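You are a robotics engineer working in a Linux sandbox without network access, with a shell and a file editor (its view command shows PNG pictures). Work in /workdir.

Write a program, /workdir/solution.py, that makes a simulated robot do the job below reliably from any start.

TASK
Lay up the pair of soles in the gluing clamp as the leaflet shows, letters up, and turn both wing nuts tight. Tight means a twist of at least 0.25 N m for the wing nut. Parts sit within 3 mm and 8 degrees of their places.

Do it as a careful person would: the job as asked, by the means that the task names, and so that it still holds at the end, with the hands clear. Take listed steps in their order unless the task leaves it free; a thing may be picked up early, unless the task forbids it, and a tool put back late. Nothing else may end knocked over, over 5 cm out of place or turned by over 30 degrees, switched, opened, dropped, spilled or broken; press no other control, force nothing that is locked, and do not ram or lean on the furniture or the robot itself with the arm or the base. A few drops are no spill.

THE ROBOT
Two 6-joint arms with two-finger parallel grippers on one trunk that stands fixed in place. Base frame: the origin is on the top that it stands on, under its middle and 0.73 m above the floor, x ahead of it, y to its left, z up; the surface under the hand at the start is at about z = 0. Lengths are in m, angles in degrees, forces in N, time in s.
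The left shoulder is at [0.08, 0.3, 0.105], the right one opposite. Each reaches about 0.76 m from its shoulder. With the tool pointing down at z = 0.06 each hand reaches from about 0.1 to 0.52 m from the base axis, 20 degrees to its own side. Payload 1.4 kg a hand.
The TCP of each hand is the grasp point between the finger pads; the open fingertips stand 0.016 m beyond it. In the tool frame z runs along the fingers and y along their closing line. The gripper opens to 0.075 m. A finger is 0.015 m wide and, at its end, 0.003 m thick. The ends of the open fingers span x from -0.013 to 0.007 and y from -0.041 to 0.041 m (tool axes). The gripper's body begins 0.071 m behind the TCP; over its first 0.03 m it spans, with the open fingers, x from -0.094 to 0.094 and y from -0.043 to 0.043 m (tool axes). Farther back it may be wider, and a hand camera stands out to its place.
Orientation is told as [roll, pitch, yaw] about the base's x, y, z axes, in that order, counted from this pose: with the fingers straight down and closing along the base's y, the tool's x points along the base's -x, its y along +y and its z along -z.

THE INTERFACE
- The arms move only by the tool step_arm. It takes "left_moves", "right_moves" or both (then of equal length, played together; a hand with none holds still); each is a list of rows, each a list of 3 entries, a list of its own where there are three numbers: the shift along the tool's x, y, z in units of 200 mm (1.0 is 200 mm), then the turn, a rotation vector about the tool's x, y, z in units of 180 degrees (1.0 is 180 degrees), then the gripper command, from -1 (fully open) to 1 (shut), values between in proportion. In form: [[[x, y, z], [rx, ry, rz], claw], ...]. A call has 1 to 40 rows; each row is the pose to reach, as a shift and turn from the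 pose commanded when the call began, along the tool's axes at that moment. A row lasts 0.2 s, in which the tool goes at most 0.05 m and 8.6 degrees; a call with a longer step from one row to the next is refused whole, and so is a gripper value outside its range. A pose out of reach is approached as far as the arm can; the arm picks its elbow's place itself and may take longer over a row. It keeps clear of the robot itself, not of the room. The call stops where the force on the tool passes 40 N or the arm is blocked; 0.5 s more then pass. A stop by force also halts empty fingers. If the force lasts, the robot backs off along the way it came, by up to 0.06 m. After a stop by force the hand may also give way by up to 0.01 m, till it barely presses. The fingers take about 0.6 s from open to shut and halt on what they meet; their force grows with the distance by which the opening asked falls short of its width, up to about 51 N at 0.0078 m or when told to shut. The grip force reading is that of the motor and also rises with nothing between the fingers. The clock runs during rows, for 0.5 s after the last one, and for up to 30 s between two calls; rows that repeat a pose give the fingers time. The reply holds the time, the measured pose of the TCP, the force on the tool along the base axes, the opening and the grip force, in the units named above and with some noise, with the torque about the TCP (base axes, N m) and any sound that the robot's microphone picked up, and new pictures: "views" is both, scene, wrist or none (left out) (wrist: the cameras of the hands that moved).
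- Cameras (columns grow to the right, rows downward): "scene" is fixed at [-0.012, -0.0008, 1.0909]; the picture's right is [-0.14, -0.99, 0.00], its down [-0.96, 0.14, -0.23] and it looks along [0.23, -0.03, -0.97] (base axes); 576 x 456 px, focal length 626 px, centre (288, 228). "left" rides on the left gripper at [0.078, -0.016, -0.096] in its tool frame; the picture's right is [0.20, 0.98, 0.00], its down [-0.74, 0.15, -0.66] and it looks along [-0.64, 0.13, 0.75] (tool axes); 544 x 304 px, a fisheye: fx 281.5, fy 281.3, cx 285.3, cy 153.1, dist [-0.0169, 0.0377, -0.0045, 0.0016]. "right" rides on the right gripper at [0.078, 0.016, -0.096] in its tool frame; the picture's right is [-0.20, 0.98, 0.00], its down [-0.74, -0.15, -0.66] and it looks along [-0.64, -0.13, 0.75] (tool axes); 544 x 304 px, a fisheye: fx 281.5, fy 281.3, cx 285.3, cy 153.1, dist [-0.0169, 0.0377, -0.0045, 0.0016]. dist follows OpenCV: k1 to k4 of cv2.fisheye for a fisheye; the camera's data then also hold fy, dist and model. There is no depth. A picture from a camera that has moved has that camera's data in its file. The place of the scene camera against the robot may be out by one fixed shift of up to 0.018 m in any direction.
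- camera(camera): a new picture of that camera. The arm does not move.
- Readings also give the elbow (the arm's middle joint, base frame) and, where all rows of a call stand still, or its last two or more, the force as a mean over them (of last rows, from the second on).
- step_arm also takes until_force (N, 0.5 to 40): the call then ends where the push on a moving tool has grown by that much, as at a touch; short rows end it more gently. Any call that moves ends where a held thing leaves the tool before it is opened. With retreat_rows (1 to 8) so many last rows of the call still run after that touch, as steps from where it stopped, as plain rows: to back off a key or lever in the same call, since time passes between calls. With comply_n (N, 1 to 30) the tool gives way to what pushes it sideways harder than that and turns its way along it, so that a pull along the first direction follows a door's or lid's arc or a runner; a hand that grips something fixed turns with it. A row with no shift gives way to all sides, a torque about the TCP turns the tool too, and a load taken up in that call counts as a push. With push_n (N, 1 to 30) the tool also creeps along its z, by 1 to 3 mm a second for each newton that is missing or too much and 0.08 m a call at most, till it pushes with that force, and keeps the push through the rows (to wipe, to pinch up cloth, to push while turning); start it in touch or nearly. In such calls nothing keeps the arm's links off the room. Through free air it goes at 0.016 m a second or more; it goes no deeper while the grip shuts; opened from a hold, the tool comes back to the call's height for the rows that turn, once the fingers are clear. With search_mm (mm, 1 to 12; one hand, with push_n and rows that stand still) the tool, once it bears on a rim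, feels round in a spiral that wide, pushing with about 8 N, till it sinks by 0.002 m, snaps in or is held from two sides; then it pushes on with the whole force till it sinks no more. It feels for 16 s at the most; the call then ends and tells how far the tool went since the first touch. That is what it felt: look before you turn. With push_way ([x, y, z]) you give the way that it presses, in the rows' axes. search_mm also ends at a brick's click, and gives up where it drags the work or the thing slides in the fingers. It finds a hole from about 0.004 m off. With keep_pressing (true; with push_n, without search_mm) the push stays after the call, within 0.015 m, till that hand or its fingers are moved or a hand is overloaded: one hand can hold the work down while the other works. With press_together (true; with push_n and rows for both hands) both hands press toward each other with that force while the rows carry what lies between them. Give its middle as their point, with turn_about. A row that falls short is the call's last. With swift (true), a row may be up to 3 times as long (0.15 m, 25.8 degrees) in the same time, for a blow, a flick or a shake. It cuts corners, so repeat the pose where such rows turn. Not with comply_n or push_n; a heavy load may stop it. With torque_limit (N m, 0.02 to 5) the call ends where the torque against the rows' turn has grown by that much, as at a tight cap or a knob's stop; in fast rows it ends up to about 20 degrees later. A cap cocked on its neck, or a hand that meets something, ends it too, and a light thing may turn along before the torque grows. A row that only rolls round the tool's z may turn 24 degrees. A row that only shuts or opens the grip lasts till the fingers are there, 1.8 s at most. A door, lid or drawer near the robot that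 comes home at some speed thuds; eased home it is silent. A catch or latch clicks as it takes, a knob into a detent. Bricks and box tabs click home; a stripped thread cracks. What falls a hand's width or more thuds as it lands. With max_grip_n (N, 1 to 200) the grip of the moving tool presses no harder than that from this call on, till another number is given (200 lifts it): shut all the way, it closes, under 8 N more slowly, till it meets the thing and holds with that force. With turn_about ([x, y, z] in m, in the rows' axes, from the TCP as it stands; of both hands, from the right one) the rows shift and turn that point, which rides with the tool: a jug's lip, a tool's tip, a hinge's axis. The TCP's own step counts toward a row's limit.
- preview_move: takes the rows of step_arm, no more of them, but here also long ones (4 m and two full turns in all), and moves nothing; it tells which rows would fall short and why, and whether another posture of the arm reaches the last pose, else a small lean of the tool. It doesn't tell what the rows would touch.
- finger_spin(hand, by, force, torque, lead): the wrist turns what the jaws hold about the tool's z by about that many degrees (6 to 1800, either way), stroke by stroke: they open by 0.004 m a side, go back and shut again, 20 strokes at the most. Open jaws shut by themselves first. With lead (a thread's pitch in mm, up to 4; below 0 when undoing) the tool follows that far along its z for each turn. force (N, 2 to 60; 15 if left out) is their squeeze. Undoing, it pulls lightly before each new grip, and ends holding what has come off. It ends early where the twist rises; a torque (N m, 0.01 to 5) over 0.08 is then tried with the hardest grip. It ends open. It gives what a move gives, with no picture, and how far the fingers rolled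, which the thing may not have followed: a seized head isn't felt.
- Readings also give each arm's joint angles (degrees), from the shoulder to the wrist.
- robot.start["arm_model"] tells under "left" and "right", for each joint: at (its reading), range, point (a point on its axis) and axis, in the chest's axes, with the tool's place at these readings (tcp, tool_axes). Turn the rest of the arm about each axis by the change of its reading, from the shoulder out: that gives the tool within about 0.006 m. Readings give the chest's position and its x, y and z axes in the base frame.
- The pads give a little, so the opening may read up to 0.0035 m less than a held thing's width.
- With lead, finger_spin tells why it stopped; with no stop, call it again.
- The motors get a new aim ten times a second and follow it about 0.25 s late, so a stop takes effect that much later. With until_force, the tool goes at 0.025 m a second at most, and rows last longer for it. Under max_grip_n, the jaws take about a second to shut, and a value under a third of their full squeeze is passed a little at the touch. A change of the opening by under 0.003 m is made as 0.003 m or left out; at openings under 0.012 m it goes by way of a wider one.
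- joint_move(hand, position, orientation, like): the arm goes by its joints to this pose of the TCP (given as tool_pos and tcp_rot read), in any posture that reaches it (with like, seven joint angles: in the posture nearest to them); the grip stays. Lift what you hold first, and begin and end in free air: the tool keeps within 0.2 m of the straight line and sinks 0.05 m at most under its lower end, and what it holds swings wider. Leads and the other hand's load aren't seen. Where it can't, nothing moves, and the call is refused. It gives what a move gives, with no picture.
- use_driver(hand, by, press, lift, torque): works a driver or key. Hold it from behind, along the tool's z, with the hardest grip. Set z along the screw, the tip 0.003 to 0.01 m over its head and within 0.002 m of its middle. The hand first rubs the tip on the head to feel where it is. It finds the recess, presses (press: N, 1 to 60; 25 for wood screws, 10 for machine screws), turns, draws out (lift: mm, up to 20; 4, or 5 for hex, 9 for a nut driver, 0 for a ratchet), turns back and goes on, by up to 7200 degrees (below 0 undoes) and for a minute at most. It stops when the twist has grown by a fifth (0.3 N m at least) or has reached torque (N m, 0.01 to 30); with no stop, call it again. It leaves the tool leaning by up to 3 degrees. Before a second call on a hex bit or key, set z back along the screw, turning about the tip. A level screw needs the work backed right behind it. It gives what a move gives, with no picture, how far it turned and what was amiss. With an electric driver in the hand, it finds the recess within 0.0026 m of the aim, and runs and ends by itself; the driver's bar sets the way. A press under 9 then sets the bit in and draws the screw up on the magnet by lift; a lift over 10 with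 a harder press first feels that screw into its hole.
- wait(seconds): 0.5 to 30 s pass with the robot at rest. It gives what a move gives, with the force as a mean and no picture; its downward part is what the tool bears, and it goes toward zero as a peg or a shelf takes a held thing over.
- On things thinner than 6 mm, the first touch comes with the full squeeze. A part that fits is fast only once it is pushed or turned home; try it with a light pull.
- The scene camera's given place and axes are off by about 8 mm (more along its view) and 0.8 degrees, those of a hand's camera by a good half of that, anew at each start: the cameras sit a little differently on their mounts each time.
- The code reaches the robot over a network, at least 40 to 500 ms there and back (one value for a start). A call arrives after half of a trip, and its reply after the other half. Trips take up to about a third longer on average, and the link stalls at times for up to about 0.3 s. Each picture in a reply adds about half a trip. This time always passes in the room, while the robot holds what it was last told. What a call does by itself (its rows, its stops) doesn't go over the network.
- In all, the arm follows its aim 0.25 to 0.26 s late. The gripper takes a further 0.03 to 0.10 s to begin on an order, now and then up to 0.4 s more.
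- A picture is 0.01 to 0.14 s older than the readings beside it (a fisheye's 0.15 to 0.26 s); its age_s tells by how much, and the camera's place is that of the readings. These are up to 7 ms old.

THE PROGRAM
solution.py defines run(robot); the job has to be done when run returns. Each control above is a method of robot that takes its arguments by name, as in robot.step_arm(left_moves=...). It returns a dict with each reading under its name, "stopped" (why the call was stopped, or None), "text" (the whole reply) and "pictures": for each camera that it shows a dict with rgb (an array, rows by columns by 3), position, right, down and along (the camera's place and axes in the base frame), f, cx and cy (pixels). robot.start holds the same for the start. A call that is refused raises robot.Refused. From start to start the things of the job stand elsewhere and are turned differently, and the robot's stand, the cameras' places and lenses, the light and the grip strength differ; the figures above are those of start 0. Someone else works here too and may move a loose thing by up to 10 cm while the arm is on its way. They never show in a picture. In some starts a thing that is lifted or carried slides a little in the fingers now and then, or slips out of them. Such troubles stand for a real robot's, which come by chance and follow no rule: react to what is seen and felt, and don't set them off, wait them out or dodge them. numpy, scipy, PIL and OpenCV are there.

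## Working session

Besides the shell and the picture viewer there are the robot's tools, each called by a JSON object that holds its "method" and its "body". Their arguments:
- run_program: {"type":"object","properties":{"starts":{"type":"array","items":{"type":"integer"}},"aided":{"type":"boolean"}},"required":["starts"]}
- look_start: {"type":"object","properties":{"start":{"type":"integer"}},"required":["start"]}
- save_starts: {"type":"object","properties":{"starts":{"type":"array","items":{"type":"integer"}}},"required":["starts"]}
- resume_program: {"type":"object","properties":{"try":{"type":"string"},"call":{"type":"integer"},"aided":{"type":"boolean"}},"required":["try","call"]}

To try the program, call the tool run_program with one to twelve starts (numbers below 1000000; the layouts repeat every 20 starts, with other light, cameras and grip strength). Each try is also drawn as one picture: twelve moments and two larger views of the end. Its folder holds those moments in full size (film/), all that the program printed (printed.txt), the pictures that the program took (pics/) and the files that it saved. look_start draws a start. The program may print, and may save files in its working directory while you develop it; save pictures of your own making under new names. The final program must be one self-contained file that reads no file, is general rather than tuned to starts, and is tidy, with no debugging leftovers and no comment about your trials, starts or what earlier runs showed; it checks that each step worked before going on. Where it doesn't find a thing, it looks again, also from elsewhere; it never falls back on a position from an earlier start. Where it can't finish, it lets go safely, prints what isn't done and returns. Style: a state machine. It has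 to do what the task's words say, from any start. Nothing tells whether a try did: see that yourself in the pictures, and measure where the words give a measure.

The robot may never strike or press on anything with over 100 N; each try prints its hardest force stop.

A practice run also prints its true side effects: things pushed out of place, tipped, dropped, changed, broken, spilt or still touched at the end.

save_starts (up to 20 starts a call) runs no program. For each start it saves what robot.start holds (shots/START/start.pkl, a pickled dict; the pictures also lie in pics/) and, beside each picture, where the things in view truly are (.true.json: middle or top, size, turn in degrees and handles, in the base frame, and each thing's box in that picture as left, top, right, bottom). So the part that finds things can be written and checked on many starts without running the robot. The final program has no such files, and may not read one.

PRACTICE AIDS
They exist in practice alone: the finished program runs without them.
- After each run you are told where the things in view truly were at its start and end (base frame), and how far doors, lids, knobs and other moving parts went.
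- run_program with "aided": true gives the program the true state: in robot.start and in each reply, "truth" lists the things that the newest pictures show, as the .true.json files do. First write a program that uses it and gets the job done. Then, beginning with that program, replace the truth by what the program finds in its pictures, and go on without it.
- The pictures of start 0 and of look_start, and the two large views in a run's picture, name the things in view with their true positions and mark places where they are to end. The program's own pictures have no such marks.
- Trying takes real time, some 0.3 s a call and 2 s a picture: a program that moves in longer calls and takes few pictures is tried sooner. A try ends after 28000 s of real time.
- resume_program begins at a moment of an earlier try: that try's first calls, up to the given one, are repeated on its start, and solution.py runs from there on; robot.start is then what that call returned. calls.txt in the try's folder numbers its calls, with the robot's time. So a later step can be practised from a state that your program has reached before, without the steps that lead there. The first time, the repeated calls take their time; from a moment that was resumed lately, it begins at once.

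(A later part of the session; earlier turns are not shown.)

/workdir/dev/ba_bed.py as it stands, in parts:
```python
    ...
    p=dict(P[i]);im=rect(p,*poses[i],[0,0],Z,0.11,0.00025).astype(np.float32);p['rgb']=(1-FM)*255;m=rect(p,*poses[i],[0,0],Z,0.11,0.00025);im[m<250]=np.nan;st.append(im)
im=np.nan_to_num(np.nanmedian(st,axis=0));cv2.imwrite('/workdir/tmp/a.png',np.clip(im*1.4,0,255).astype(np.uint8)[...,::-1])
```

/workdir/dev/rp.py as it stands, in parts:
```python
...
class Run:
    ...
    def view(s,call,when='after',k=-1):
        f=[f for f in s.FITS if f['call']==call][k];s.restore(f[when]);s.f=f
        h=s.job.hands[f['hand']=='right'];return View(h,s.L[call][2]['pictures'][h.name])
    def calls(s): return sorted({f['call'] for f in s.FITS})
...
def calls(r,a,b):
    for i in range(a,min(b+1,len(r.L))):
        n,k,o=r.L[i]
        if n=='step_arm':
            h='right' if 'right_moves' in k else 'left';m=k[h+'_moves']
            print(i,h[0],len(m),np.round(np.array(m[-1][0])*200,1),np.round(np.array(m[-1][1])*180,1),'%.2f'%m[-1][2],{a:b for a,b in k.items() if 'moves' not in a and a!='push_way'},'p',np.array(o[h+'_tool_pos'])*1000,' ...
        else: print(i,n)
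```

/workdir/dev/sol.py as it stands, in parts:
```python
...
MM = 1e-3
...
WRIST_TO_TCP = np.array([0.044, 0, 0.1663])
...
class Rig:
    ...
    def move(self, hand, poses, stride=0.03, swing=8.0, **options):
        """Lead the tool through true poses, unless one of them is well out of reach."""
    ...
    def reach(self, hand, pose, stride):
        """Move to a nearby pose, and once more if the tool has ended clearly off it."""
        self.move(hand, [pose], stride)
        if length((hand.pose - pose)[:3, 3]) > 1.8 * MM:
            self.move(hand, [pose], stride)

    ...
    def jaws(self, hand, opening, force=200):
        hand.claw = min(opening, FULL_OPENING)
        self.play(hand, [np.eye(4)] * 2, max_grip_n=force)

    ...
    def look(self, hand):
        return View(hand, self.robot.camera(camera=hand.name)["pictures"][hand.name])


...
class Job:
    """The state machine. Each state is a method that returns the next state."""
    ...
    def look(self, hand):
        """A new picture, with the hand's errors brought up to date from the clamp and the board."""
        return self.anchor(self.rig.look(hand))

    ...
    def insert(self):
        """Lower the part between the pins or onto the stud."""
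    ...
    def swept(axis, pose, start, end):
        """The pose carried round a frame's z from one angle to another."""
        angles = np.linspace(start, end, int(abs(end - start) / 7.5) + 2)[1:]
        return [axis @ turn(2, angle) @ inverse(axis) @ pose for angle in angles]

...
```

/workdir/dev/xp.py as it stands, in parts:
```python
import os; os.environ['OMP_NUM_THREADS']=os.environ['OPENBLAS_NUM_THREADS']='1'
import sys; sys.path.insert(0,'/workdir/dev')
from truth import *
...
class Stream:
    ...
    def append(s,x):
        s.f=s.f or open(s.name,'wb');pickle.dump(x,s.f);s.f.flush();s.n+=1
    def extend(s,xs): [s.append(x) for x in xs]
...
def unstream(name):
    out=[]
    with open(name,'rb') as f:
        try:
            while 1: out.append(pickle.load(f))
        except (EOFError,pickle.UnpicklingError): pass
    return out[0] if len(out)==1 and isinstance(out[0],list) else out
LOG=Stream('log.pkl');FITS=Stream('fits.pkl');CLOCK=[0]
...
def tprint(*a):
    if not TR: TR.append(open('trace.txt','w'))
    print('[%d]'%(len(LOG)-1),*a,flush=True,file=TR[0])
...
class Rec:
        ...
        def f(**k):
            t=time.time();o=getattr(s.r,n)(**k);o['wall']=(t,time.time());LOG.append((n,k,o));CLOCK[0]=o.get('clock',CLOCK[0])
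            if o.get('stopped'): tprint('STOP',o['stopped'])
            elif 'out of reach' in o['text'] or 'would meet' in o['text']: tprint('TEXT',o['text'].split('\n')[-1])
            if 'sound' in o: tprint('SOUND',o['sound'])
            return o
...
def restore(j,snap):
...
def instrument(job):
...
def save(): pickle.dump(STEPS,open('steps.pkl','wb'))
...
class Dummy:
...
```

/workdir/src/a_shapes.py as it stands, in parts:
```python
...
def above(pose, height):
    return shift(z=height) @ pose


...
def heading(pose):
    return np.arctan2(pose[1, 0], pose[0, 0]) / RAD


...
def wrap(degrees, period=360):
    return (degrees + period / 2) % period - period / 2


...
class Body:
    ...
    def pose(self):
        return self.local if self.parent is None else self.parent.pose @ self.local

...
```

```bash
cd /workdir; export OMP_NUM_THREADS=1 OPENBLAS_NUM_THREADS=1; grep -n "stroke\|more\|Step\|STOP\|SOUND" runs/023_start46/trace.txt | tail -50 | cut -c1-220; python3 - <<'E'
import sys; sys.path.insert(0,'dev')
from rp import *
r=Run('023_start46')
calls(r,486,512)
print([f['call'] for f in r.FITS if 430<f['call']<530])
print(r.L[499][2]['text'])
E
ls runs/023_start46; tail -30 runs/023_start46/printed.txt | cut -c1-400
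```

```text
117:[183] ## Step: right footbed
134:[208] ## Step: left pad
151:[232] ## Step: right pad
169:[256] ## Step: toe bar
193:[288] STOP stopped in row 4 (right hand): it sank and bears again, or is held from two sides; the commanded pose is now the measured one
205:[295] ## Step: heel bar
240:[337] ## Step: toe washer
258:[361] ## Step: heel washer
276:[386] ## Step: toe nut
308:[427] ## stroke 0 turned -179.28 z 0.58 w 15.80 T [-0.1  -0.09  0.05] F [1.3 1.5 5.8] None
309:[433] ## stroke 1 turned -179.92 z -3.78 w 15.80 T [-0.3   0.16  0.09] F [2.9 0.7 8.3] None
310:[438] ## stroke 2 turned -179.32 z -2.95 w 15.50 T [ 0.09 -0.03  0.03] F [ 2.6  1.2 -0.4] None
312:[444] ## stroke 3 turned -179.62 z -2.62 w 15.50 T [ 0.02 -0.02  0.08] F [ 0.5  0.  -0.1] None
313:[449] ## stroke 4 turned -180.14 z -2.38 w 15.20 T [-0.74  0.29  0.03] F [5.4 6.  1.3] None
314:[455] ## stroke 5 turned -179.53 z -3.47 w 15.20 T [-0.35 -0.02  0.03] F [2.  3.4 0.1] None
316:[461] ## stroke 6 turned -179.82 z -4.03 w 15.20 T [-0.16  0.25  0.1 ] F [ 4.8  4.6 -0.6] None
317:[466] ## stroke 7 turned -180.35 z -4.58 w 15.20 T [-0.6   0.29  0.06] F [4.5 4.9 0. ] None
318:[472] ## stroke 8 turned -179.75 z -5.05 w 15.20 T [-0.53  0.26  0.09] F [3.2 3.4 0.9] None
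320:[479] ## stroke 9 turned -179.72 z -5.93 w 15.20 T [-0.36 -0.02  0.04] F [-2.5  1.3  0.4] None
321:[484] ## stroke 10 turned -179.45 z -6.34 w 15.20 T [-0.43  0.05  0.08] F [2.2 4.8 0. ] None
322:[490] ## stroke 11 turned -179.76 z -7.15 w 15.20 T [-0.51  0.24  0.08] F [4.4 4.2 0.7] None
324:[496] STOP stopped in row 13 (right hand): the torque grew by the amount asked; the commanded pose is now the measured one
325:[496] ## stroke 12 turned -82.49 z -7.39 w 15.20 T [ 0.18 -0.38 -0.12] F [-3.2 -3.  -0.2] stopped in row 13 (right hand): the torque grew by the amount asked; the commanded pose is now the measured one
326:[497] ##  more -84.69 [ 0.3  -0.48  0.19] [-1.1  0.2  0.1] 0.02
327:[498] ##  more -87.39 [ 0.23 -0.39  0.17] [-0.2  1.9  1.3] 0.02
328:[499] ##  more -90.19 [ 0.22 -0.37  0.18] [0.6 3.1 0.9] 0.02
329:[500] ##  more -93.39 [ 0.11 -0.41  0.31] [-3.   0.3 -0.5] 0.02
330:[501] ##  more -96.68 [-0.05  0.03  0.28] [3.  3.  0.6] 0.02
331:[502] ##  more -100.38 [-0.3  -0.15  0.27] [0.8 4.8 1.4] 0.02
335:[505] ## Step: heel nut
446:[641] ## stroke 0 turned -178.94 z -1.60 w 15.50 T [-0.12 -0.02  0.05] F [ 0.9 -1.3  3.4] None
447:[646] ## stroke 1 turned -180.32 z -2.51 w 15.50 T [-0.59  0.18  0.06] F [3.  2.1 7.5] None
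448:[651] ## stroke 2 turned -180.12 z -2.83 w 15.20 T [-0.53  0.31  0.09] F [4.8 4.2 1.6] None
450:[657] ## stroke 3 turned -179.23 z -3.09 w 15.20 T [-0.38  0.05  0.07] F [2.6 3.5 0. ] None
451:[662] ## stroke 4 turned -180.23 z -2.83 w 15.20 T [-0.02 -0.02 -0.08] F [-2.7 -1.5  0.3] None
452:[667] ## stroke 5 turned -180.12 z -2.92 w 15.20 T [-0.52  0.16  0.03] F [3.  4.9 1.3] None
454:[673] ## stroke 6 turned -179.98 z -4.59 w 15.20 T [-0.54  0.26  0.06] F [ 3.3  4.4 -0.1] None
455:[678] ## stroke 7 turned -179.82 z -4.36 w 15.20 T [-0.42  0.32  0.09] F [ 3.1  4.4 -1. ] None
456:[683] ## stroke 8 turned -179.62 z -4.65 w 15.20 T [-0.45  0.08  0.07] F [1.5 4.  0.7] None
458:[689] ## stroke 9 turned -179.72 z -5.86 w 15.20 T [-0.28  0.02  0.04] F [ 2.7  2.3 -0.4] None
459:[694] ## stroke 10 turned -179.72 z -6.30 w 15.20 T [-0.56  0.15  0.07] F [ 2.5  4.7 -0.2] None
460:[699] ## stroke 11 turned -179.03 z -6.67 w 15.20 T [-0.23  0.    0.08] F [2.2 2.2 1.1] None
462:[705] STOP stopped in row 12 (right hand): the torque grew by the amount asked; the commanded pose is now the measured one
463:[705] ## stroke 12 turned -80.80 z -7.32 w 15.20 T [ 0.09 -0.08 -0.09] F [-0.4  1.7  1.1] stopped in row 12 (right hand): the torque grew by the amount asked; the commanded pose is now the measured one
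464:[706] ##  more -82.60 [-0.09 -0.05  0.23] [-0.2  0.7  1.3] 0.02
465:[707] ##  more -85.40 [-0.46 -0.07  0.24] [0.2 4.6 2.1] 0.02
466:[708] ##  more -88.51 [-0.48 -0.04  0.21] [-0.1  5.4  2.3] 0.02
467:[709] ##  more -91.81 [-0.3  -0.18  0.29] [0.3 5.4 1.8] 0.02
468:[710] ##  more -95.11 [ 0.08 -0.32  0.27] [-1.5  1.8  0.7] 0.02
469:[711] ##  more -98.41 [-0.02 -0.18  0.28] [-1.6  0.8  0.6] 0.02
486 r 25 [ 1.7 -1.3  0. ] [  -1.6    0.  -179.7] -0.60 {} p [280.6 -62.3  98.7] F [1.7, 3.0, 0.7] T [0.01, 0.01, 0.0] w 0.0598 0.0 
487 r 2 [ 0.6 -1.2  0.1] [ 0.1  0.2 -0.2] -0.60 {} p [282.2 -61.2  99.5] F [-1.3, -1.5, -0.9] T [-0.02, -0.02, 0.0] w 0.0598 0.0 
488 r 2 [ 0.4 -0.2  0.3] [ 0.   0.1 -0. ] -0.60 {} p [282.9 -61.4  98.8] F [-0.1, 0.8, 0.4] T [0.02, 0.02, -0.03] w 0.0598 0.1 
489 r 2 [0. 0. 0.] [0. 0. 0.] 1.00 {'max_grip_n': 200} p [283.1 -60.2  98.5] F [-1.9, -2.9, 0.3] T [0.28, -0.14, 0.0] w 0.0152 54.8 
490 r 26 [3.7 0.2 0.5] [  1.4   0.3 179.9] 1.00 {'torque_limit': 0.25} p [286.9 -64.6  97.4] F [4.4, 4.2, 0.7] T [-0.51, 0.24, 0.08] w 0.0152 54.5 
491 r 2 [0. 0. 0.] [0. 0. 0.] -0.60 {'max_grip_n': 200} p [285.6 -65.7  97.9] F [1.0, 0.7, 0.5] T [0.02, -0.01, 0.01] w 0.0598 0.0 
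492 r 25 [ 3.5 -0.5 -0.7] [  -1.3   -0.1 -179.9] -0.60 {} p [283.  -63.5  98.7] F [0.6, 0.5, -1.2] T [0.04, 0.0, -0.01] w 0.0598 0.1 
493 r 2 [-0.3 -0.3  0.1] [ 0.1  0.  -0. ] -0.60 {} p [283.1 -63.4  98.7] F [0.8, 0.7, -0.9] T [0.03, -0.02, 0.01] w 0.0598 0.1 
494 camera
495 r 2 [0. 0. 0.] [0. 0. 0.] 1.00 {'max_grip_n': 200} p [283.9 -62.2  99.1] F [2.3, 2.6, 1.2] T [-0.23, 0.29, -0.05] w 0.0152 55.1 
496 r 26 [-0.2  0.3 -0.1] [  0.4  -0.6 180. ] 1.00 {'torque_limit': 0.25} p [284.3 -63.3  97.6] F [-3.2, -3.0, -0.2] T [0.18, -0.38, -0.12] w 0.0152 54.9 stopped in row 13 (right hand): the torque grew by the amount asked; the commanded pose is now the measured one
497 r 2 [ 0.1 -0.  -0. ] [0. 0. 4.] 1.00 {} p [284.5 -63.5  97.7] F [-1.1, 0.2, 0.1] T [0.3, -0.48, 0.19] w 0.0152 54.9 
498 r 2 [ 0.  -0.2 -0.1] [0.  0.1 2.7] 1.00 {} p [284.8 -63.5  97.6] F [-0.2, 1.9, 1.3] T [0.23, -0.39, 0.17] w 0.0152 54.7 
499 r 2 [-0.1 -0.1  0.1] [ 0.1 -0.   3.1] 1.00 {} p [284.7 -63.5  97.6] F [0.6, 3.1, 0.9] T [0.22, -0.37, 0.18] w 0.0152 54.8 
500 r 2 [ 0.1  0.  -0. ] [0.  0.1 3.2] 1.00 {} p [284.7 -63.7  97.8] F [-3.0, 0.3, -0.5] T [0.11, -0.41, 0.31] w 0.0152 55.3 
501 r 2 [ 0.1 -0.1 -0.2] [0.1 0.1 3.4] 1.00 {} p [284.6 -63.4  97.7] F [3.0, 3.0, 0.6] T [-0.05, 0.03, 0.28] w 0.0152 54.8 
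502 r 2 [0.  0.2 0.1] [-0.  -0.1  3.5] 1.00 {} p [284.8 -63.4  97.5] F [0.8, 4.8, 1.4] T [-0.3, -0.15, 0.27] w 0.0152 54.7 
503 r 2 [0. 0. 0.] [0. 0. 0.] -0.60 {'max_grip_n': 200} p [284.4 -62.9  97.4] F [-0.2, 0.1, 0.1] T [-0.05, 0.01, 0.01] w 0.0598 0.1 
504 r 5 [ -0.4   0.3 -29.9] [-0.1 -0.1 -0.2] -0.60 {} p [283.3 -63.4 128.1] F [-1.2, -1.1, -1.1] T [0.03, -0.01, 0.04] w 0.0598 0.0 
505 camera
506 r 16 [ -30.5 -185.5   44.5] [ 2.  -0.3 21.6] -0.89 {} p [ 368.8 -231.6   84.9] F [0.1, -0.2, 1.1] T [-0.02, -0.01, 0.0] w 0.0707 0.0 
507 camera
508 r 15 [ 2.1  0.1 -0.3] [  0.1  -2.3 -91.4] 0.07 {} p [ 366.9 -231.3   83.4] F [-0.8, 0.4, -0.4] T [0.02, 0.01, -0.01] w 0.0347 0.0 
509 camera
510 r 4 [-0.7  0.5 35.7] [-0.7 -1.4 -1. ] 0.39 {} p [ 367.7 -231.7   49. ] F [0.8, 0.4, 0.4] T [-0.05, 0.0, -0.03] w 0.0229 0.0 
511 camera
512 r 5 [-0.2 -0.9 16.1] [-1.7 -0.8 -0.5] 0.39 {} p [ 368.7 -229.9   32.8] F [-2.7, 0.1, 1.0] T [-0.06, 0.01, 0.05] w 0.0229 0.0 
[442, 459, 477, 494, 505, 507, 507, 509, 509, 511, 511, 516, 518, 518, 520, 520, 527, 527, 529, 529]
clock: 1060.2
left_tool_pos: [0.2746, 0.4766, 0.1429]
left_tcp_rot: [2.4, -2.3, -3.3]
left_contact_force: [-0.4, 0.1, 0.0]
left_torque: [0.01, 0.02, 0.02]
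left_width: 0.0248
left_grip_force: 0.1
left_joint angles: [-33.7, 5.7, 0.0, 94.2, 76.8, 90.5, -37.0]
left_elbow: [0.098, 0.326, 0.368]
right_tool_pos: [0.2847, -0.0635, 0.0976]
right_tcp_rot: [-0.2, -1.6, 28.6]
right_contact_force: [0.6, 3.1, 0.9]
right_torque: [0.22, -0.37, 0.18]
right_width: 0.0152
right_grip_force: 54.8
right_joint angles: [44.7, 20.1, 0.0, 86.9, 71.6, 90.6, 16.0]
right_elbow: [0.139, -0.2219, 0.3529]
right joints allow a turn about the tool's z of: [100.0, -140.0]
chest position: [-0.0, -0.0, 0.105]
chest axes: [[1.0, 0.0, 0.0], [0.0, 1.0, 0.0], [0.0, 0.0, 1.0]]
calls.txt
film
film.png
fits.pkl
log.pkl
pics
printed.txt
solution.py
steps.pkl
trace.txt
[278] The bar did not go down into its place
[318] The bar did not go down into its place
[612] The fingers did not close well on the nut
[716] The soles are laid up and both wing nuts are tight
```

```bash
cd /workdir; cp -r src bak/src_1230_0230; cat >> dev/xp.py <<'E'

def mid(robot,name,call,body):
    """resume in the middle of a step, from the snapshot of the fit at that call"""
    r=Rec(robot);d=glob.glob('/workdir/runs/%s*'%name)[0];L=unstream(d+'/log.pkl');start=L[0][2]
    job=Job(Dummy(start));job.rig.robot=r;restore(job,[f for f in unstream(d+'/fits.pkl') if f['call']==call][-1]['after'])
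    LOG.append(('start',{},start));LOG.extend([('old',{},{})]*call);del L
    instrument(job);job.now='mid'
    job.seat=next((s for s in job.seats if s.part is None),None)
    try: body(job,r)
    except Exception: traceback.print_exc()
    finally: save()
E
cat > solution.py <<'E'
import os; os.environ['OMP_NUM_THREADS']=os.environ['OPENBLAS_NUM_THREADS']='1'
import sys; sys.path.insert(0,'/workdir/dev')
from xp import *
def body(job,r):
    rig=job.rig;hand=job.hands[1];stud=job.bed.pose@job.seat.pose
    first=hand.pose
    def rep(tag):
        lever=hand.reading[:3,:3]@WRIST_TO_TCP
        t6=hand.torque[2]+np.cross(lever,hand.force)[2]
        tprint(tag,'ang %.1f'%(wrap(heading(hand.pose)-heading(first)+90)-90),'z %.1f'%((hand.pose-first)[2,3]*1e3),'w %.1f'%(hand.width*1e3),'T',hand.torque,'F',hand.force,'t6 %.2f'%t6)
    rig.jaws(hand,0,200);rep('shut')
    rig.move(hand,job.swept(stud,hand.pose,0,-60));rep('60')
    job.look(hand)
    for i in range(22):
        rig.move(hand,job.swept(stud,hand.pose,0,-5));rep('step')
        if i%2: rig.look(hand)
        if hand.torque[2]>0.9 or (wrap(heading(hand.pose)-heading(first)+90)-90)<-175: break
    rig.jaws(hand,0.06);rep('open')
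    job.look(hand)
    for i in range(2):
        r.wait(seconds=10);job.look(hand)
    rig.move(hand,[above(hand.pose,0.03)],stride=8*MM)
    job.look(hand)
def run(robot): mid(robot,'023_start46',494,body)
E
sed -n 492,498p runs/023_start46/calls.txt | cut -c1-200
```

```text
492 1047.0 s step_arm
493 1048.2 s step_arm
494 1048.6 s camera
495 1050.6 s step_arm
496 1056.4 s step_arm
497 1057.6 s step_arm
498 1058.9 s step_arm
```

{"method": "resume_program", "body": {"try": "023_start46", "call": 494}}

```text
start 46: the program ran to its end; ended at 1117 s after 44 calls; force stops 0; side effects: none; picture: runs/024_start46/film.png
truly, at the start (base frame, m): steel clamp bed middle [0.243, -0.066, 0.049], turned -90.0 degrees; black left outsole middle [0.241, 0.108, 0.021], turned -3.0 degrees; white left midsole middle [0.241, -0.242, 0.022], turned 2.0 degrees; pink left footbed middle [0.241, 0.206, 0.021], turned -2.0 degrees; left wooden pressure pad middle [0.415, 0.291, 0.019], turned -110.0 degrees; black right outsole middle [0.241, -0.435, 0.021], turned 3.0 degrees; white right midsole middle [0.241, 0.307, 0.022], turned -2.0 degrees; pink right footbed middle [0.241, -0.337, 0.021], turned 2.0 degrees; right wooden pressure pad middle [0.389, -0.426, 0.019], turned -90.0 degrees; red clamp bar middle [0.43, 0.039, 0.015], turned -90.0 degrees; white nylon washer middle [0.374, 0.124, 0.014], turned -145.0 degrees; red clamp bar middle [0.43, -0.171, 0.015], turned -90.0 degrees; white nylon washer middle [0.366, -0.282, 0.014], turned 88.0 degrees; wing nut middle [0.381, 0.054, 0.022], turned -90.0 degrees; wing nut middle [0.374, -0.231, 0.019], turned 88.0 degrees; clamp leaflet middle [0.56, -0.08, 0.133], turned -90.0 degrees
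truly, at the end (base frame, m): steel clamp bed middle [0.243, -0.066, 0.049], turned -90.0 degrees; black left outsole middle [0.243, -0.015, 0.022], turned 1.0 degrees; white left midsole middle [0.242, -0.014, 0.031], turned 1.0 degrees; pink left footbed middle [0.244, -0.015, 0.04], turned 1.0 degrees; left wooden pressure pad middle [0.243, -0.014, 0.052], turned 0.0 degrees; black right outsole middle [0.242, -0.118, 0.022], turned -1.0 degrees; white right midsole middle [0.243, -0.117, 0.031], turned 0.0 degrees; pink right footbed middle [0.243, -0.117, 0.04], turned -1.0 degrees; right wooden pressure pad middle [0.242, -0.116, 0.052], turned 0.0 degrees; red clamp bar middle [0.201, -0.065, 0.063], turned -90.0 degrees; white nylon washer middle [0.285, -0.066, 0.071], turned -26.0 degrees; red clamp bar middle [0.285, -0.066, 0.062], turned -90.0 degrees; white nylon washer middle [0.2, -0.066, 0.072], turned 162.0 degrees; wing nut middle [0.285, -0.066, 0.087], turned 156.0 degrees; wing nut middle [0.374, -0.229, 0.018], turned 88.0 degrees; teal work board middle [0.293, -0.066, 0.009], turned -90.0 degrees
```

```bash
cd /workdir; cat runs/024_start46/trace.txt | cut -c1-200; cat runs/024_start46/printed.txt
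```

```text
[495] shut ang 0.1 z 0.5 w 15.2 T [-0.2   0.38 -0.05] F [2.03 1.36 1.03] t6 0.06
[496] 60 ang -58.1 z -0.3 w 15.2 T [-0.19  0.05  0.13] F [-0.6 -0.5 -0.3] t6 0.12
[497]  fit bed q0.75 n506 d0.9mm 0.2deg
[498] step ang -62.1 z 0.7 w 15.2 T [ 0.3  -0.32  0.13] F [1.2 2.3 0.4] t6 0.13
[499] step ang -66.6 z 0.3 w 15.2 T [ 0.34 -0.39  0.11] F [-5.5 -5.1  0.2] t6 0.04
[501] step ang -71.2 z 0.3 w 15.2 T [ 0.29 -0.33  0.15] F [-3.8 -4.4 -0.8] t6 0.14
[502] step ang -75.8 z 0.4 w 15.2 T [-0.05 -0.54  0.22] F [1.5 5.5 0.7] t6 0.11
[504] step ang -80.5 z 0.2 w 15.2 T [-0.27 -0.19  0.17] F [ 1.3  2.8 -0.6] t6 0.12
[505] step ang -84.9 z 0.1 w 15.2 T [-0.24 -0.11  0.22] F [1.6 3.5 0.7] t6 0.14
[507] step ang -89.5 z 0.0 w 15.2 T [-0.16 -0.2   0.22] F [0.4 3.4 0.3] t6 0.11
[508] step ang -94.3 z -0.0 w 15.2 T [-0.04 -0.01  0.24] F [-1.4 -1.2  0. ] t6 0.26
[510] step ang -99.0 z -0.1 w 15.2 T [0.11 0.   0.21] F [-2.7 -1.7  0.6] t6 0.24
[511] step ang -104.0 z -0.1 w 15.2 T [-0.21 -0.09  0.31] F [1.8 3.1 1.7] t6 0.21
[513] step ang -108.9 z -0.1 w 15.2 T [-0.04  0.02  0.22] F [3.6 1.9 1.6] t6 0.17
[514] step ang -113.7 z -0.0 w 15.2 T [-0.17 -0.08  0.3 ] F [2.1 3.5 0. ] t6 0.16
[516] step ang -118.7 z -0.0 w 15.2 T [-0.04 -0.08  0.23] F [1.9 4.  0.4] t6 0.07
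[517] step ang -123.3 z -0.2 w 15.2 T [ 0.   -0.67  0.23] F [-2.3  2.   0. ] t6 0.16
[519] step ang -128.1 z -0.3 w 15.2 T [-0.25  0.09  0.36] F [3.3 4.9 3. ] t6 0.13
[520] step ang -132.9 z 0.0 w 15.2 T [-0.46  0.36  0.36] F [5.6 5.8 1. ] t6 0.07
[522] step ang -137.4 z -0.2 w 14.9 T [-0.15 -0.1   0.32] F [2.3 5.  0.2] t6 0.10
[523] step ang -142.2 z -0.1 w 15.2 T [-0.34  0.44  0.45] F [5.7 5.1 1.8] t6 0.16
[525] step ang -147.1 z -0.2 w 15.2 T [-0.18  0.15  0.37] F [3.5 2.7 1.6] t6 0.20
[526] step ang -151.9 z -0.3 w 15.2 T [-0.08  0.05  0.33] F [5.3 3.2 2.2] t6 0.09
[528] step ang -156.9 z -0.1 w 15.2 T [-0.07  0.14  0.33] F [4.  2.9 1.5] t6 0.13
[529] step ang -161.6 z 0.0 w 15.2 T [-0.29 -0.1   0.36] F [1.7 3.6 0.2] t6 0.20
[531] open ang -163.8 z 0.4 w 59.8 T [ 0.01 -0.02  0.01] F [2.1  2.16 0.46] t6 -0.12
[532]  fit bed q0.69 n463 d1.9mm 0.2deg
[534]  fit bed q0.71 n462 d0.2mm 0.0deg
[536]  fit bed q0.70 n471 d0.1mm 0.0deg
[538]  fit bed q0.77 n446 d0.5mm 0.1deg
```

```bash
cd /workdir; export OMP_NUM_THREADS=1 OPENBLAS_NUM_THREADS=1; python3 - <<'E'
import sys; sys.path.insert(0,'dev')
from rp import *
L=unstream('runs/024_start46/log.pkl')
ims=[]
for i,(n,k,o) in enumerate(L):
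    if n=='camera':
        im=o['pictures']['right']['rgb'][90:270,140:400]
        im=cv2.resize(np.clip(im*1.6,0,255).astype(np.uint8),None,fx=1.5,fy=1.5,interpolation=cv2.INTER_CUBIC)
        cv2.putText(im,str(i),(5,15),0,.5,(255,255,0));ims.append(im)
while len(ims)%4: ims.append(ims[0]*0)
from PIL import Image
Image.fromarray(np.vstack([np.hstack(ims[i:i+4]) for i in range(0,len(ims),4)])).save('tmp/a.png')
for i,(n,k,o) in enumerate(L):
    if n=='step_arm': print(i,o['right_tcp_rot'],o['right_joint angles'][-1],o['right_torque'],o['right_contact_force'],o.get('right_mean force'))
E
```

```text
495 [-1.5, -0.4, 118.9] -65.0 [-0.2, 0.38, -0.05] [4.5, 5.2, 4.0] [2.03, 1.36, 1.03]
496 [-0.9, -1.4, 60.5] -12.1 [-0.19, 0.05, 0.13] [-0.6, -0.5, -0.3] None
498 [-1.1, -1.0, 56.4] -8.3 [0.3, -0.32, 0.13] [1.2, 2.3, 0.4] None
499 [-1.0, -0.9, 51.9] -4.3 [0.34, -0.39, 0.11] [-5.5, -5.1, 0.2] None
501 [-1.1, -0.8, 47.4] -0.2 [0.29, -0.33, 0.15] [-3.8, -4.4, -0.8] None
502 [-0.9, -0.8, 42.7] 3.8 [-0.05, -0.54, 0.22] [1.5, 5.5, 0.7] None
504 [-0.8, -0.8, 38.1] 7.9 [-0.27, -0.19, 0.17] [1.3, 2.8, -0.6] None
505 [-0.7, -0.7, 33.6] 11.8 [-0.24, -0.11, 0.22] [1.6, 3.5, 0.7] None
507 [-0.6, -0.7, 29.0] 15.8 [-0.16, -0.2, 0.22] [0.4, 3.4, 0.3] None
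508 [-0.5, -0.7, 24.2] 20.1 [-0.04, -0.01, 0.24] [-1.4, -1.2, 0.0] None
510 [-0.3, -0.9, 19.4] 24.2 [0.11, 0.0, 0.21] [-2.7, -1.7, 0.6] None
511 [-0.1, -1.0, 14.5] 28.6 [-0.21, -0.09, 0.31] [1.8, 3.1, 1.7] None
513 [0.0, -1.2, 9.6] 33.1 [-0.04, 0.02, 0.22] [3.6, 1.9, 1.6] None
514 [0.1, -1.1, 4.8] 37.3 [-0.17, -0.08, 0.3] [2.1, 3.5, 0.0] None
516 [0.2, -1.2, -0.2] 41.9 [-0.04, -0.08, 0.23] [1.9, 4.0, 0.4] None
517 [0.3, -1.0, -4.7] 45.9 [0.0, -0.67, 0.23] [-2.3, 2.0, 0.0] None
519 [0.6, -1.0, -9.6] 50.3 [-0.25, 0.09, 0.36] [3.3, 4.9, 3.0] None
520 [0.8, -1.2, -14.4] 54.7 [-0.46, 0.36, 0.36] [5.6, 5.8, 1.0] None
522 [0.7, -1.1, -18.9] 59.0 [-0.15, -0.1, 0.32] [2.3, 5.0, 0.2] None
523 [1.1, -1.2, -23.6] 63.4 [-0.34, 0.44, 0.45] [5.7, 5.1, 1.8] None
525 [1.0, -1.0, -28.5] 68.1 [-0.18, 0.15, 0.37] [3.5, 2.7, 1.6] None
526 [1.2, -0.9, -33.3] 72.7 [-0.08, 0.05, 0.33] [5.3, 3.2, 2.2] None
528 [1.2, -1.0, -38.3] 77.6 [-0.07, 0.14, 0.33] [4.0, 2.9, 1.5] None
529 [1.2, -0.6, -43.0] 82.0 [-0.29, -0.1, 0.36] [1.7, 3.6, 0.2] None
531 [1.1, -0.5, -45.2] 84.1 [0.01, -0.02, 0.01] [1.8, 1.9, 0.7] [2.1, 2.16, 0.46]
537 [1.3, -0.5, -46.8] 85.8 [0.03, -0.05, 0.03] [-0.9, -2.2, -1.1] None
```

View /workdir/tmp/a.png

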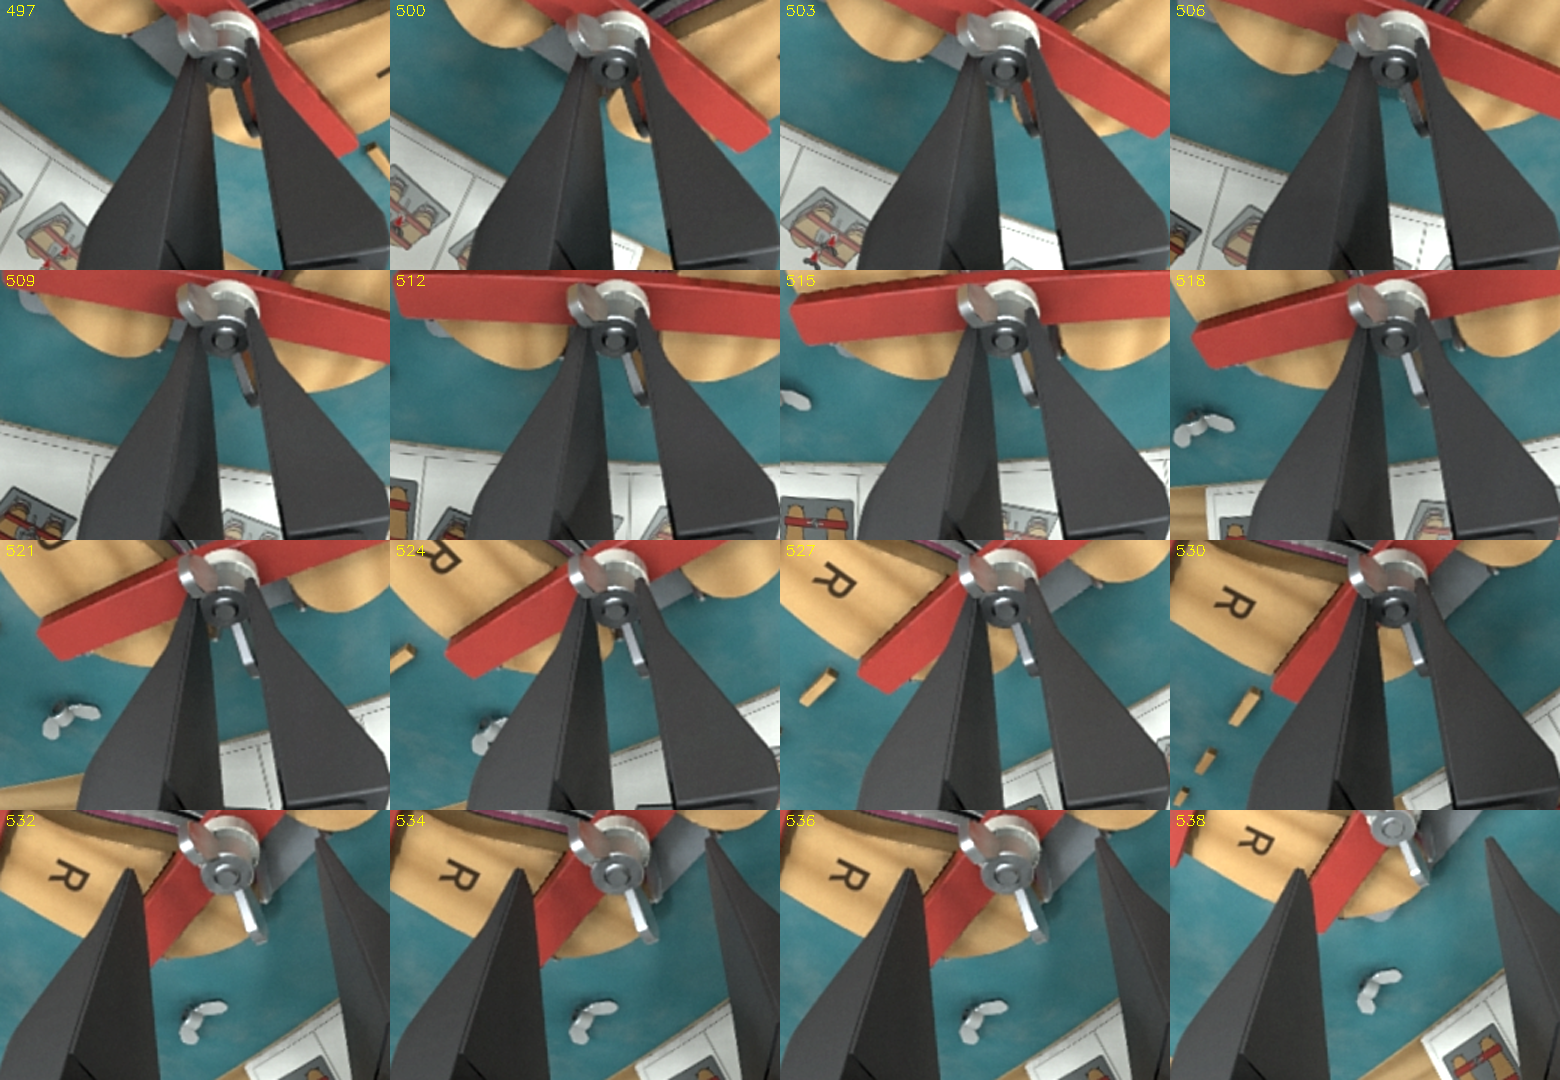

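```bash
cd /workdir; cat > solution.py <<'E'
import os; os.environ['OMP_NUM_THREADS']=os.environ['OPENBLAS_NUM_THREADS']='1'
import sys; sys.path.insert(0,'/workdir/dev')
from xp import *
def body(job,r):
    rig=job.rig;hand=job.hands[1];stud=job.bed.pose@job.seat.pose
    first=hand.pose;S=[0]
    ang=lambda:(wrap(heading(hand.pose)-heading(first)+90)-90)
    def rep(tag):
        tprint(tag,'ang %.1f'%(ang()-180*S[0]),'z %.1f'%((hand.pose-first)[2,3]*1e3),'w %.1f'%(hand.width*1e3),'T',hand.torque,'F',hand.force)
    rig.jaws(hand,0,200);rep('shut')
    for lim in (.15,.2,.25,.3,.35,.4,.5,.6,.7,.8,1.0,1.2):
        while S[0]<4:
            a=ang()
            free=rig.move(hand,job.swept(stud,hand.pose,0,-180-a),torque_limit=lim);rep('lim %.2f %s'%(lim,free))
            if not free: break
            S[0]+=1;z=(hand.pose-first)[2,3]
            rig.jaws(hand,0.06);rig.move(hand,job.swept(stud,above(first,z),-180,0));rig.reach(hand,above(first,z),3*MM);job.look(hand);rig.jaws(hand,0,200);rep('shut')
        if S[0]>=4: break
        if lim>=.3:
            rig.move(hand,job.swept(stud,hand.pose,0,-5));rep('  step');rig.look(hand)
            rig.move(hand,job.swept(stud,hand.pose,0,2));rep('  back')
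        if any('sound' in t for t in [r_ for r_ in []]): break
    rig.jaws(hand,0.06);rep('open')
    job.look(hand)
    rig.move(hand,[above(hand.pose,0.03)],stride=8*MM)
    job.look(hand)
def run(robot): mid(robot,'023_start46',494,body)
E
```

```text
(no output)
```

{"method": "resume_program", "body": {"try": "023_start46", "call": 494}}

```text
start 46: the program ran to its end; ended at 1122 s after 50 calls; force stops 0; side effects: none; picture: runs/025_start46/film.png
truly, at the start (base frame, m): steel clamp bed middle [0.243, -0.066, 0.049], turned -90.0 degrees; black left outsole middle [0.241, 0.108, 0.021], turned -3.0 degrees; white left midsole middle [0.241, -0.242, 0.022], turned 2.0 degrees; pink left footbed middle [0.241, 0.206, 0.021], turned -2.0 degrees; left wooden pressure pad middle [0.415, 0.291, 0.019], turned -110.0 degrees; black right outsole middle [0.241, -0.435, 0.021], turned 3.0 degrees; white right midsole middle [0.241, 0.307, 0.022], turned -2.0 degrees; pink right footbed middle [0.241, -0.337, 0.021], turned 2.0 degrees; right wooden pressure pad middle [0.389, -0.426, 0.019], turned -90.0 degrees; red clamp bar middle [0.43, 0.039, 0.015], turned -90.0 degrees; white nylon washer middle [0.374, 0.124, 0.014], turned -145.0 degrees; red clamp bar middle [0.43, -0.171, 0.015], turned -90.0 degrees; white nylon washer middle [0.366, -0.282, 0.014], turned 88.0 degrees; wing nut middle [0.381, 0.054, 0.022], turned -90.0 degrees; wing nut middle [0.374, -0.231, 0.019], turned 88.0 degrees; clamp leaflet middle [0.56, -0.08, 0.133], turned -90.0 degrees
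truly, at the end (base frame, m): steel clamp bed middle [0.243, -0.066, 0.049], turned -90.0 degrees; black left outsole middle [0.243, -0.015, 0.022], turned 1.0 degrees; white left midsole middle [0.242, -0.014, 0.031], turned 0.0 degrees; pink left footbed middle [0.244, -0.015, 0.04], turned 1.0 degrees; left wooden pressure pad middle [0.243, -0.014, 0.052], turned 0.0 degrees; black right outsole middle [0.241, -0.118, 0.022], turned -1.0 degrees; white right midsole middle [0.242, -0.117, 0.031], turned 0.0 degrees; pink right footbed middle [0.243, -0.117, 0.04], turned -1.0 degrees; right wooden pressure pad middle [0.242, -0.117, 0.052], turned 0.0 degrees; red clamp bar middle [0.201, -0.065, 0.063], turned -90.0 degrees; white nylon washer middle [0.285, -0.066, 0.071], turned -26.0 degrees; red clamp bar middle [0.285, -0.066, 0.062], turned -90.0 degrees; white nylon washer middle [0.2, -0.066, 0.072], turned 162.0 degrees; wing nut middle [0.285, -0.067, 0.087], turned 132.0 degrees; wing nut middle [0.374, -0.229, 0.018], turned 88.0 degrees; teal work board middle [0.293, -0.066, 0.009], turned -90.0 degrees
```

```bash
cd /workdir; cat runs/025_start46/trace.txt | cut -c1-200; cat runs/025_start46/printed.txt
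```

```text
[495] shut ang 0.1 z 0.3 w 15.2 T [-0.18  0.36 -0.03] F [2.05 1.38 1.12]
[496] STOP stopped in row 8 (right hand): the torque grew by the amount asked; the commanded pose is now the measured one
[496] lim 0.15 False ang -51.7 z -0.3 w 15.2 T [ 0.19 -0.19 -0.08] F [0.9 0.9 0.5]
[497] STOP stopped in row 4 (right hand): the torque grew by the amount asked; the commanded pose is now the measured one
[497] lim 0.20 False ang -71.3 z -0.4 w 15.2 T [-0.14  0.12 -0.13] F [2.6 2.4 1.9]
[498] STOP stopped in row 4 (right hand): the torque grew by the amount asked; the commanded pose is now the measured one
[498] lim 0.25 False ang -88.3 z -0.6 w 15.2 T [-0.12 -0.1  -0.09] F [-1.3 -0.9  0.1]
[499] STOP stopped in row 4 (right hand): the torque grew by the amount asked; the commanded pose is now the measured one
[499] lim 0.30 False ang -104.6 z -0.9 w 14.9 T [-0.05 -0.02 -0.01] F [-2.3 -0.8  0.5]
[500]   step ang -107.3 z -0.9 w 14.9 T [-0.06 -0.14  0.19] F [1.4 2.8 2.2]
[502]   back ang -106.8 z -0.9 w 15.2 T [-0.07 -0.3  -0.15] F [-4.3 -1.9 -0.3]
[503] STOP stopped in row 3 (right hand): the torque grew by the amount asked; the commanded pose is now the measured one
[503] lim 0.35 False ang -111.9 z -0.9 w 14.9 T [-0.01 -0.22 -0.1 ] F [-2.8 -0.1 -0.2]
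[504]   step ang -114.9 z -0.7 w 14.9 T [-0.32  0.12  0.23] F [3.9 4.6 2.6]
[506]   back ang -114.3 z -0.7 w 15.2 T [-0.12 -0.13 -0.16] F [-3.9 -0.8 -0.6]
[507] STOP stopped in row 3 (right hand): the torque grew by the amount asked; the commanded pose is now the measured one
[507] lim 0.40 False ang -122.4 z -0.9 w 15.2 T [-0.12 -0.15 -0.11] F [-4.1 -1.5 -1.2]
[508]   step ang -125.4 z -0.7 w 15.2 T [-0.56  0.37  0.43] F [6.1 5.9 4.1]
[510]   back ang -124.8 z -0.7 w 15.2 T [-0.36 -0.05 -0.18] F [-3.1 -0.2  0.2]
[511] STOP stopped in row 6 (right hand): the torque grew by the amount asked; the commanded pose is now the measured one
[511] lim 0.50 False ang -151.9 z -0.8 w 15.2 T [-0.27  0.11 -0.22] F [-3.   0.2 -0.5]
[512]   step ang -153.9 z -0.7 w 15.2 T [-0.16  0.18  0.27] F [4.  3.1 2.8]
[514]   back ang -153.0 z -0.7 w 15.2 T [-0.45  0.32 -0.13] F [1.9 3.8 2.7]
[515] STOP stopped in row 3 (right hand): the torque grew by the amount asked; the commanded pose is now the measured one
[515] lim 0.60 False ang -160.1 z -0.8 w 15.2 T [-0.27  0.16 -0.23] F [-3.  -1.6  0. ]
[516]   step ang -162.1 z -0.7 w 15.2 T [-0.15  0.19  0.24] F [3.3 2.1 1.7]
[518]   back ang -161.2 z -0.8 w 15.2 T [-0.5   0.22 -0.19] F [-2.9  0.7 -0.2]
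[519] STOP stopped in row 4 (right hand): the torque grew by the amount asked; the commanded pose is now the measured one
[519] lim 0.70 False ang -172.7 z -0.7 w 15.2 T [-0.08  0.15  0.  ] F [-2.5  0.9  0.6]
[520]   step ang -175.2 z -0.6 w 15.2 T [-0.19  0.29  0.43] F [5.  3.1 3.3]
[522]   back ang -175.0 z -0.6 w 15.2 T [-0.07 -0.04 -0.3 ] F [-4.7 -2.3  0.2]
[523] lim 0.80 True ang -177.6 z -0.6 w 15.2 T [-0.21  0.31  0.43] F [4.6 1.3 2.9]
[527]  fit bed q0.71 n424 d0.8mm 0.3deg
[528] shut ang -179.8 z -1.1 w 15.2 T [0.11 0.01 0.14] F [1.07 1.16 0.34]
[529] STOP stopped in row 3 (right hand): the torque grew by the amount asked; the commanded pose is now the measured one
[529] lim 0.80 False ang -185.3 z -0.9 w 15.2 T [ 0.13 -0.13  0.21] F [0.8 2.2 1.5]
[530]   step ang -186.3 z -1.2 w 15.5 T [ 0.4  -0.75  1.02] F [-6.4 -4.4  0.5]
[532]   back ang -185.4 z -0.8 w 15.2 T [ 0.28 -0.24  0.3 ] F [1.3 1.3 0.9]
[533] STOP stopped in row 3 (right hand): the torque grew by the amount asked; the commanded pose is now the measured one
[533] lim 1.00 False ang -185.4 z -0.4 w 15.2 T [ 0.13 -0.34  0.3 ] F [0.5 2.7 2. ]
[534]   step ang -186.7 z -0.6 w 15.5 T [ 0.38 -0.68  1.07] F [-5.2 -4.7 -0.3]
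[536]   back ang -185.9 z -0.3 w 15.2 T [ 0.46 -0.55  0.47] F [-2.2 -1.2  0.2]
[537] STOP stopped in row 5 (right hand): the torque grew by the amount asked; the commanded pose is now the measured one
[537] lim 1.20 False ang -196.7 z 2.9 w 14.9 T [0.15 0.02 0.79] F [-0.3  0.8  2.9]
[538]   step ang -198.9 z 3.0 w 15.2 T [0.44 0.13 1.28] F [-2.6 -5.6 -2.3]
[540]   back ang -198.0 z 3.1 w 15.2 T [0.34 0.2  0.79] F [0.8 1.8 4.1]
[541] open ang -201.8 z 1.5 w 59.8 T [-0.02  0.03  0.05] F [1.06 1.53 1.29]
[542]  fit bed q0.67 n415 d0.7mm 0.5deg
[544]  fit bed q0.68 n498 d0.6mm 0.1deg
```

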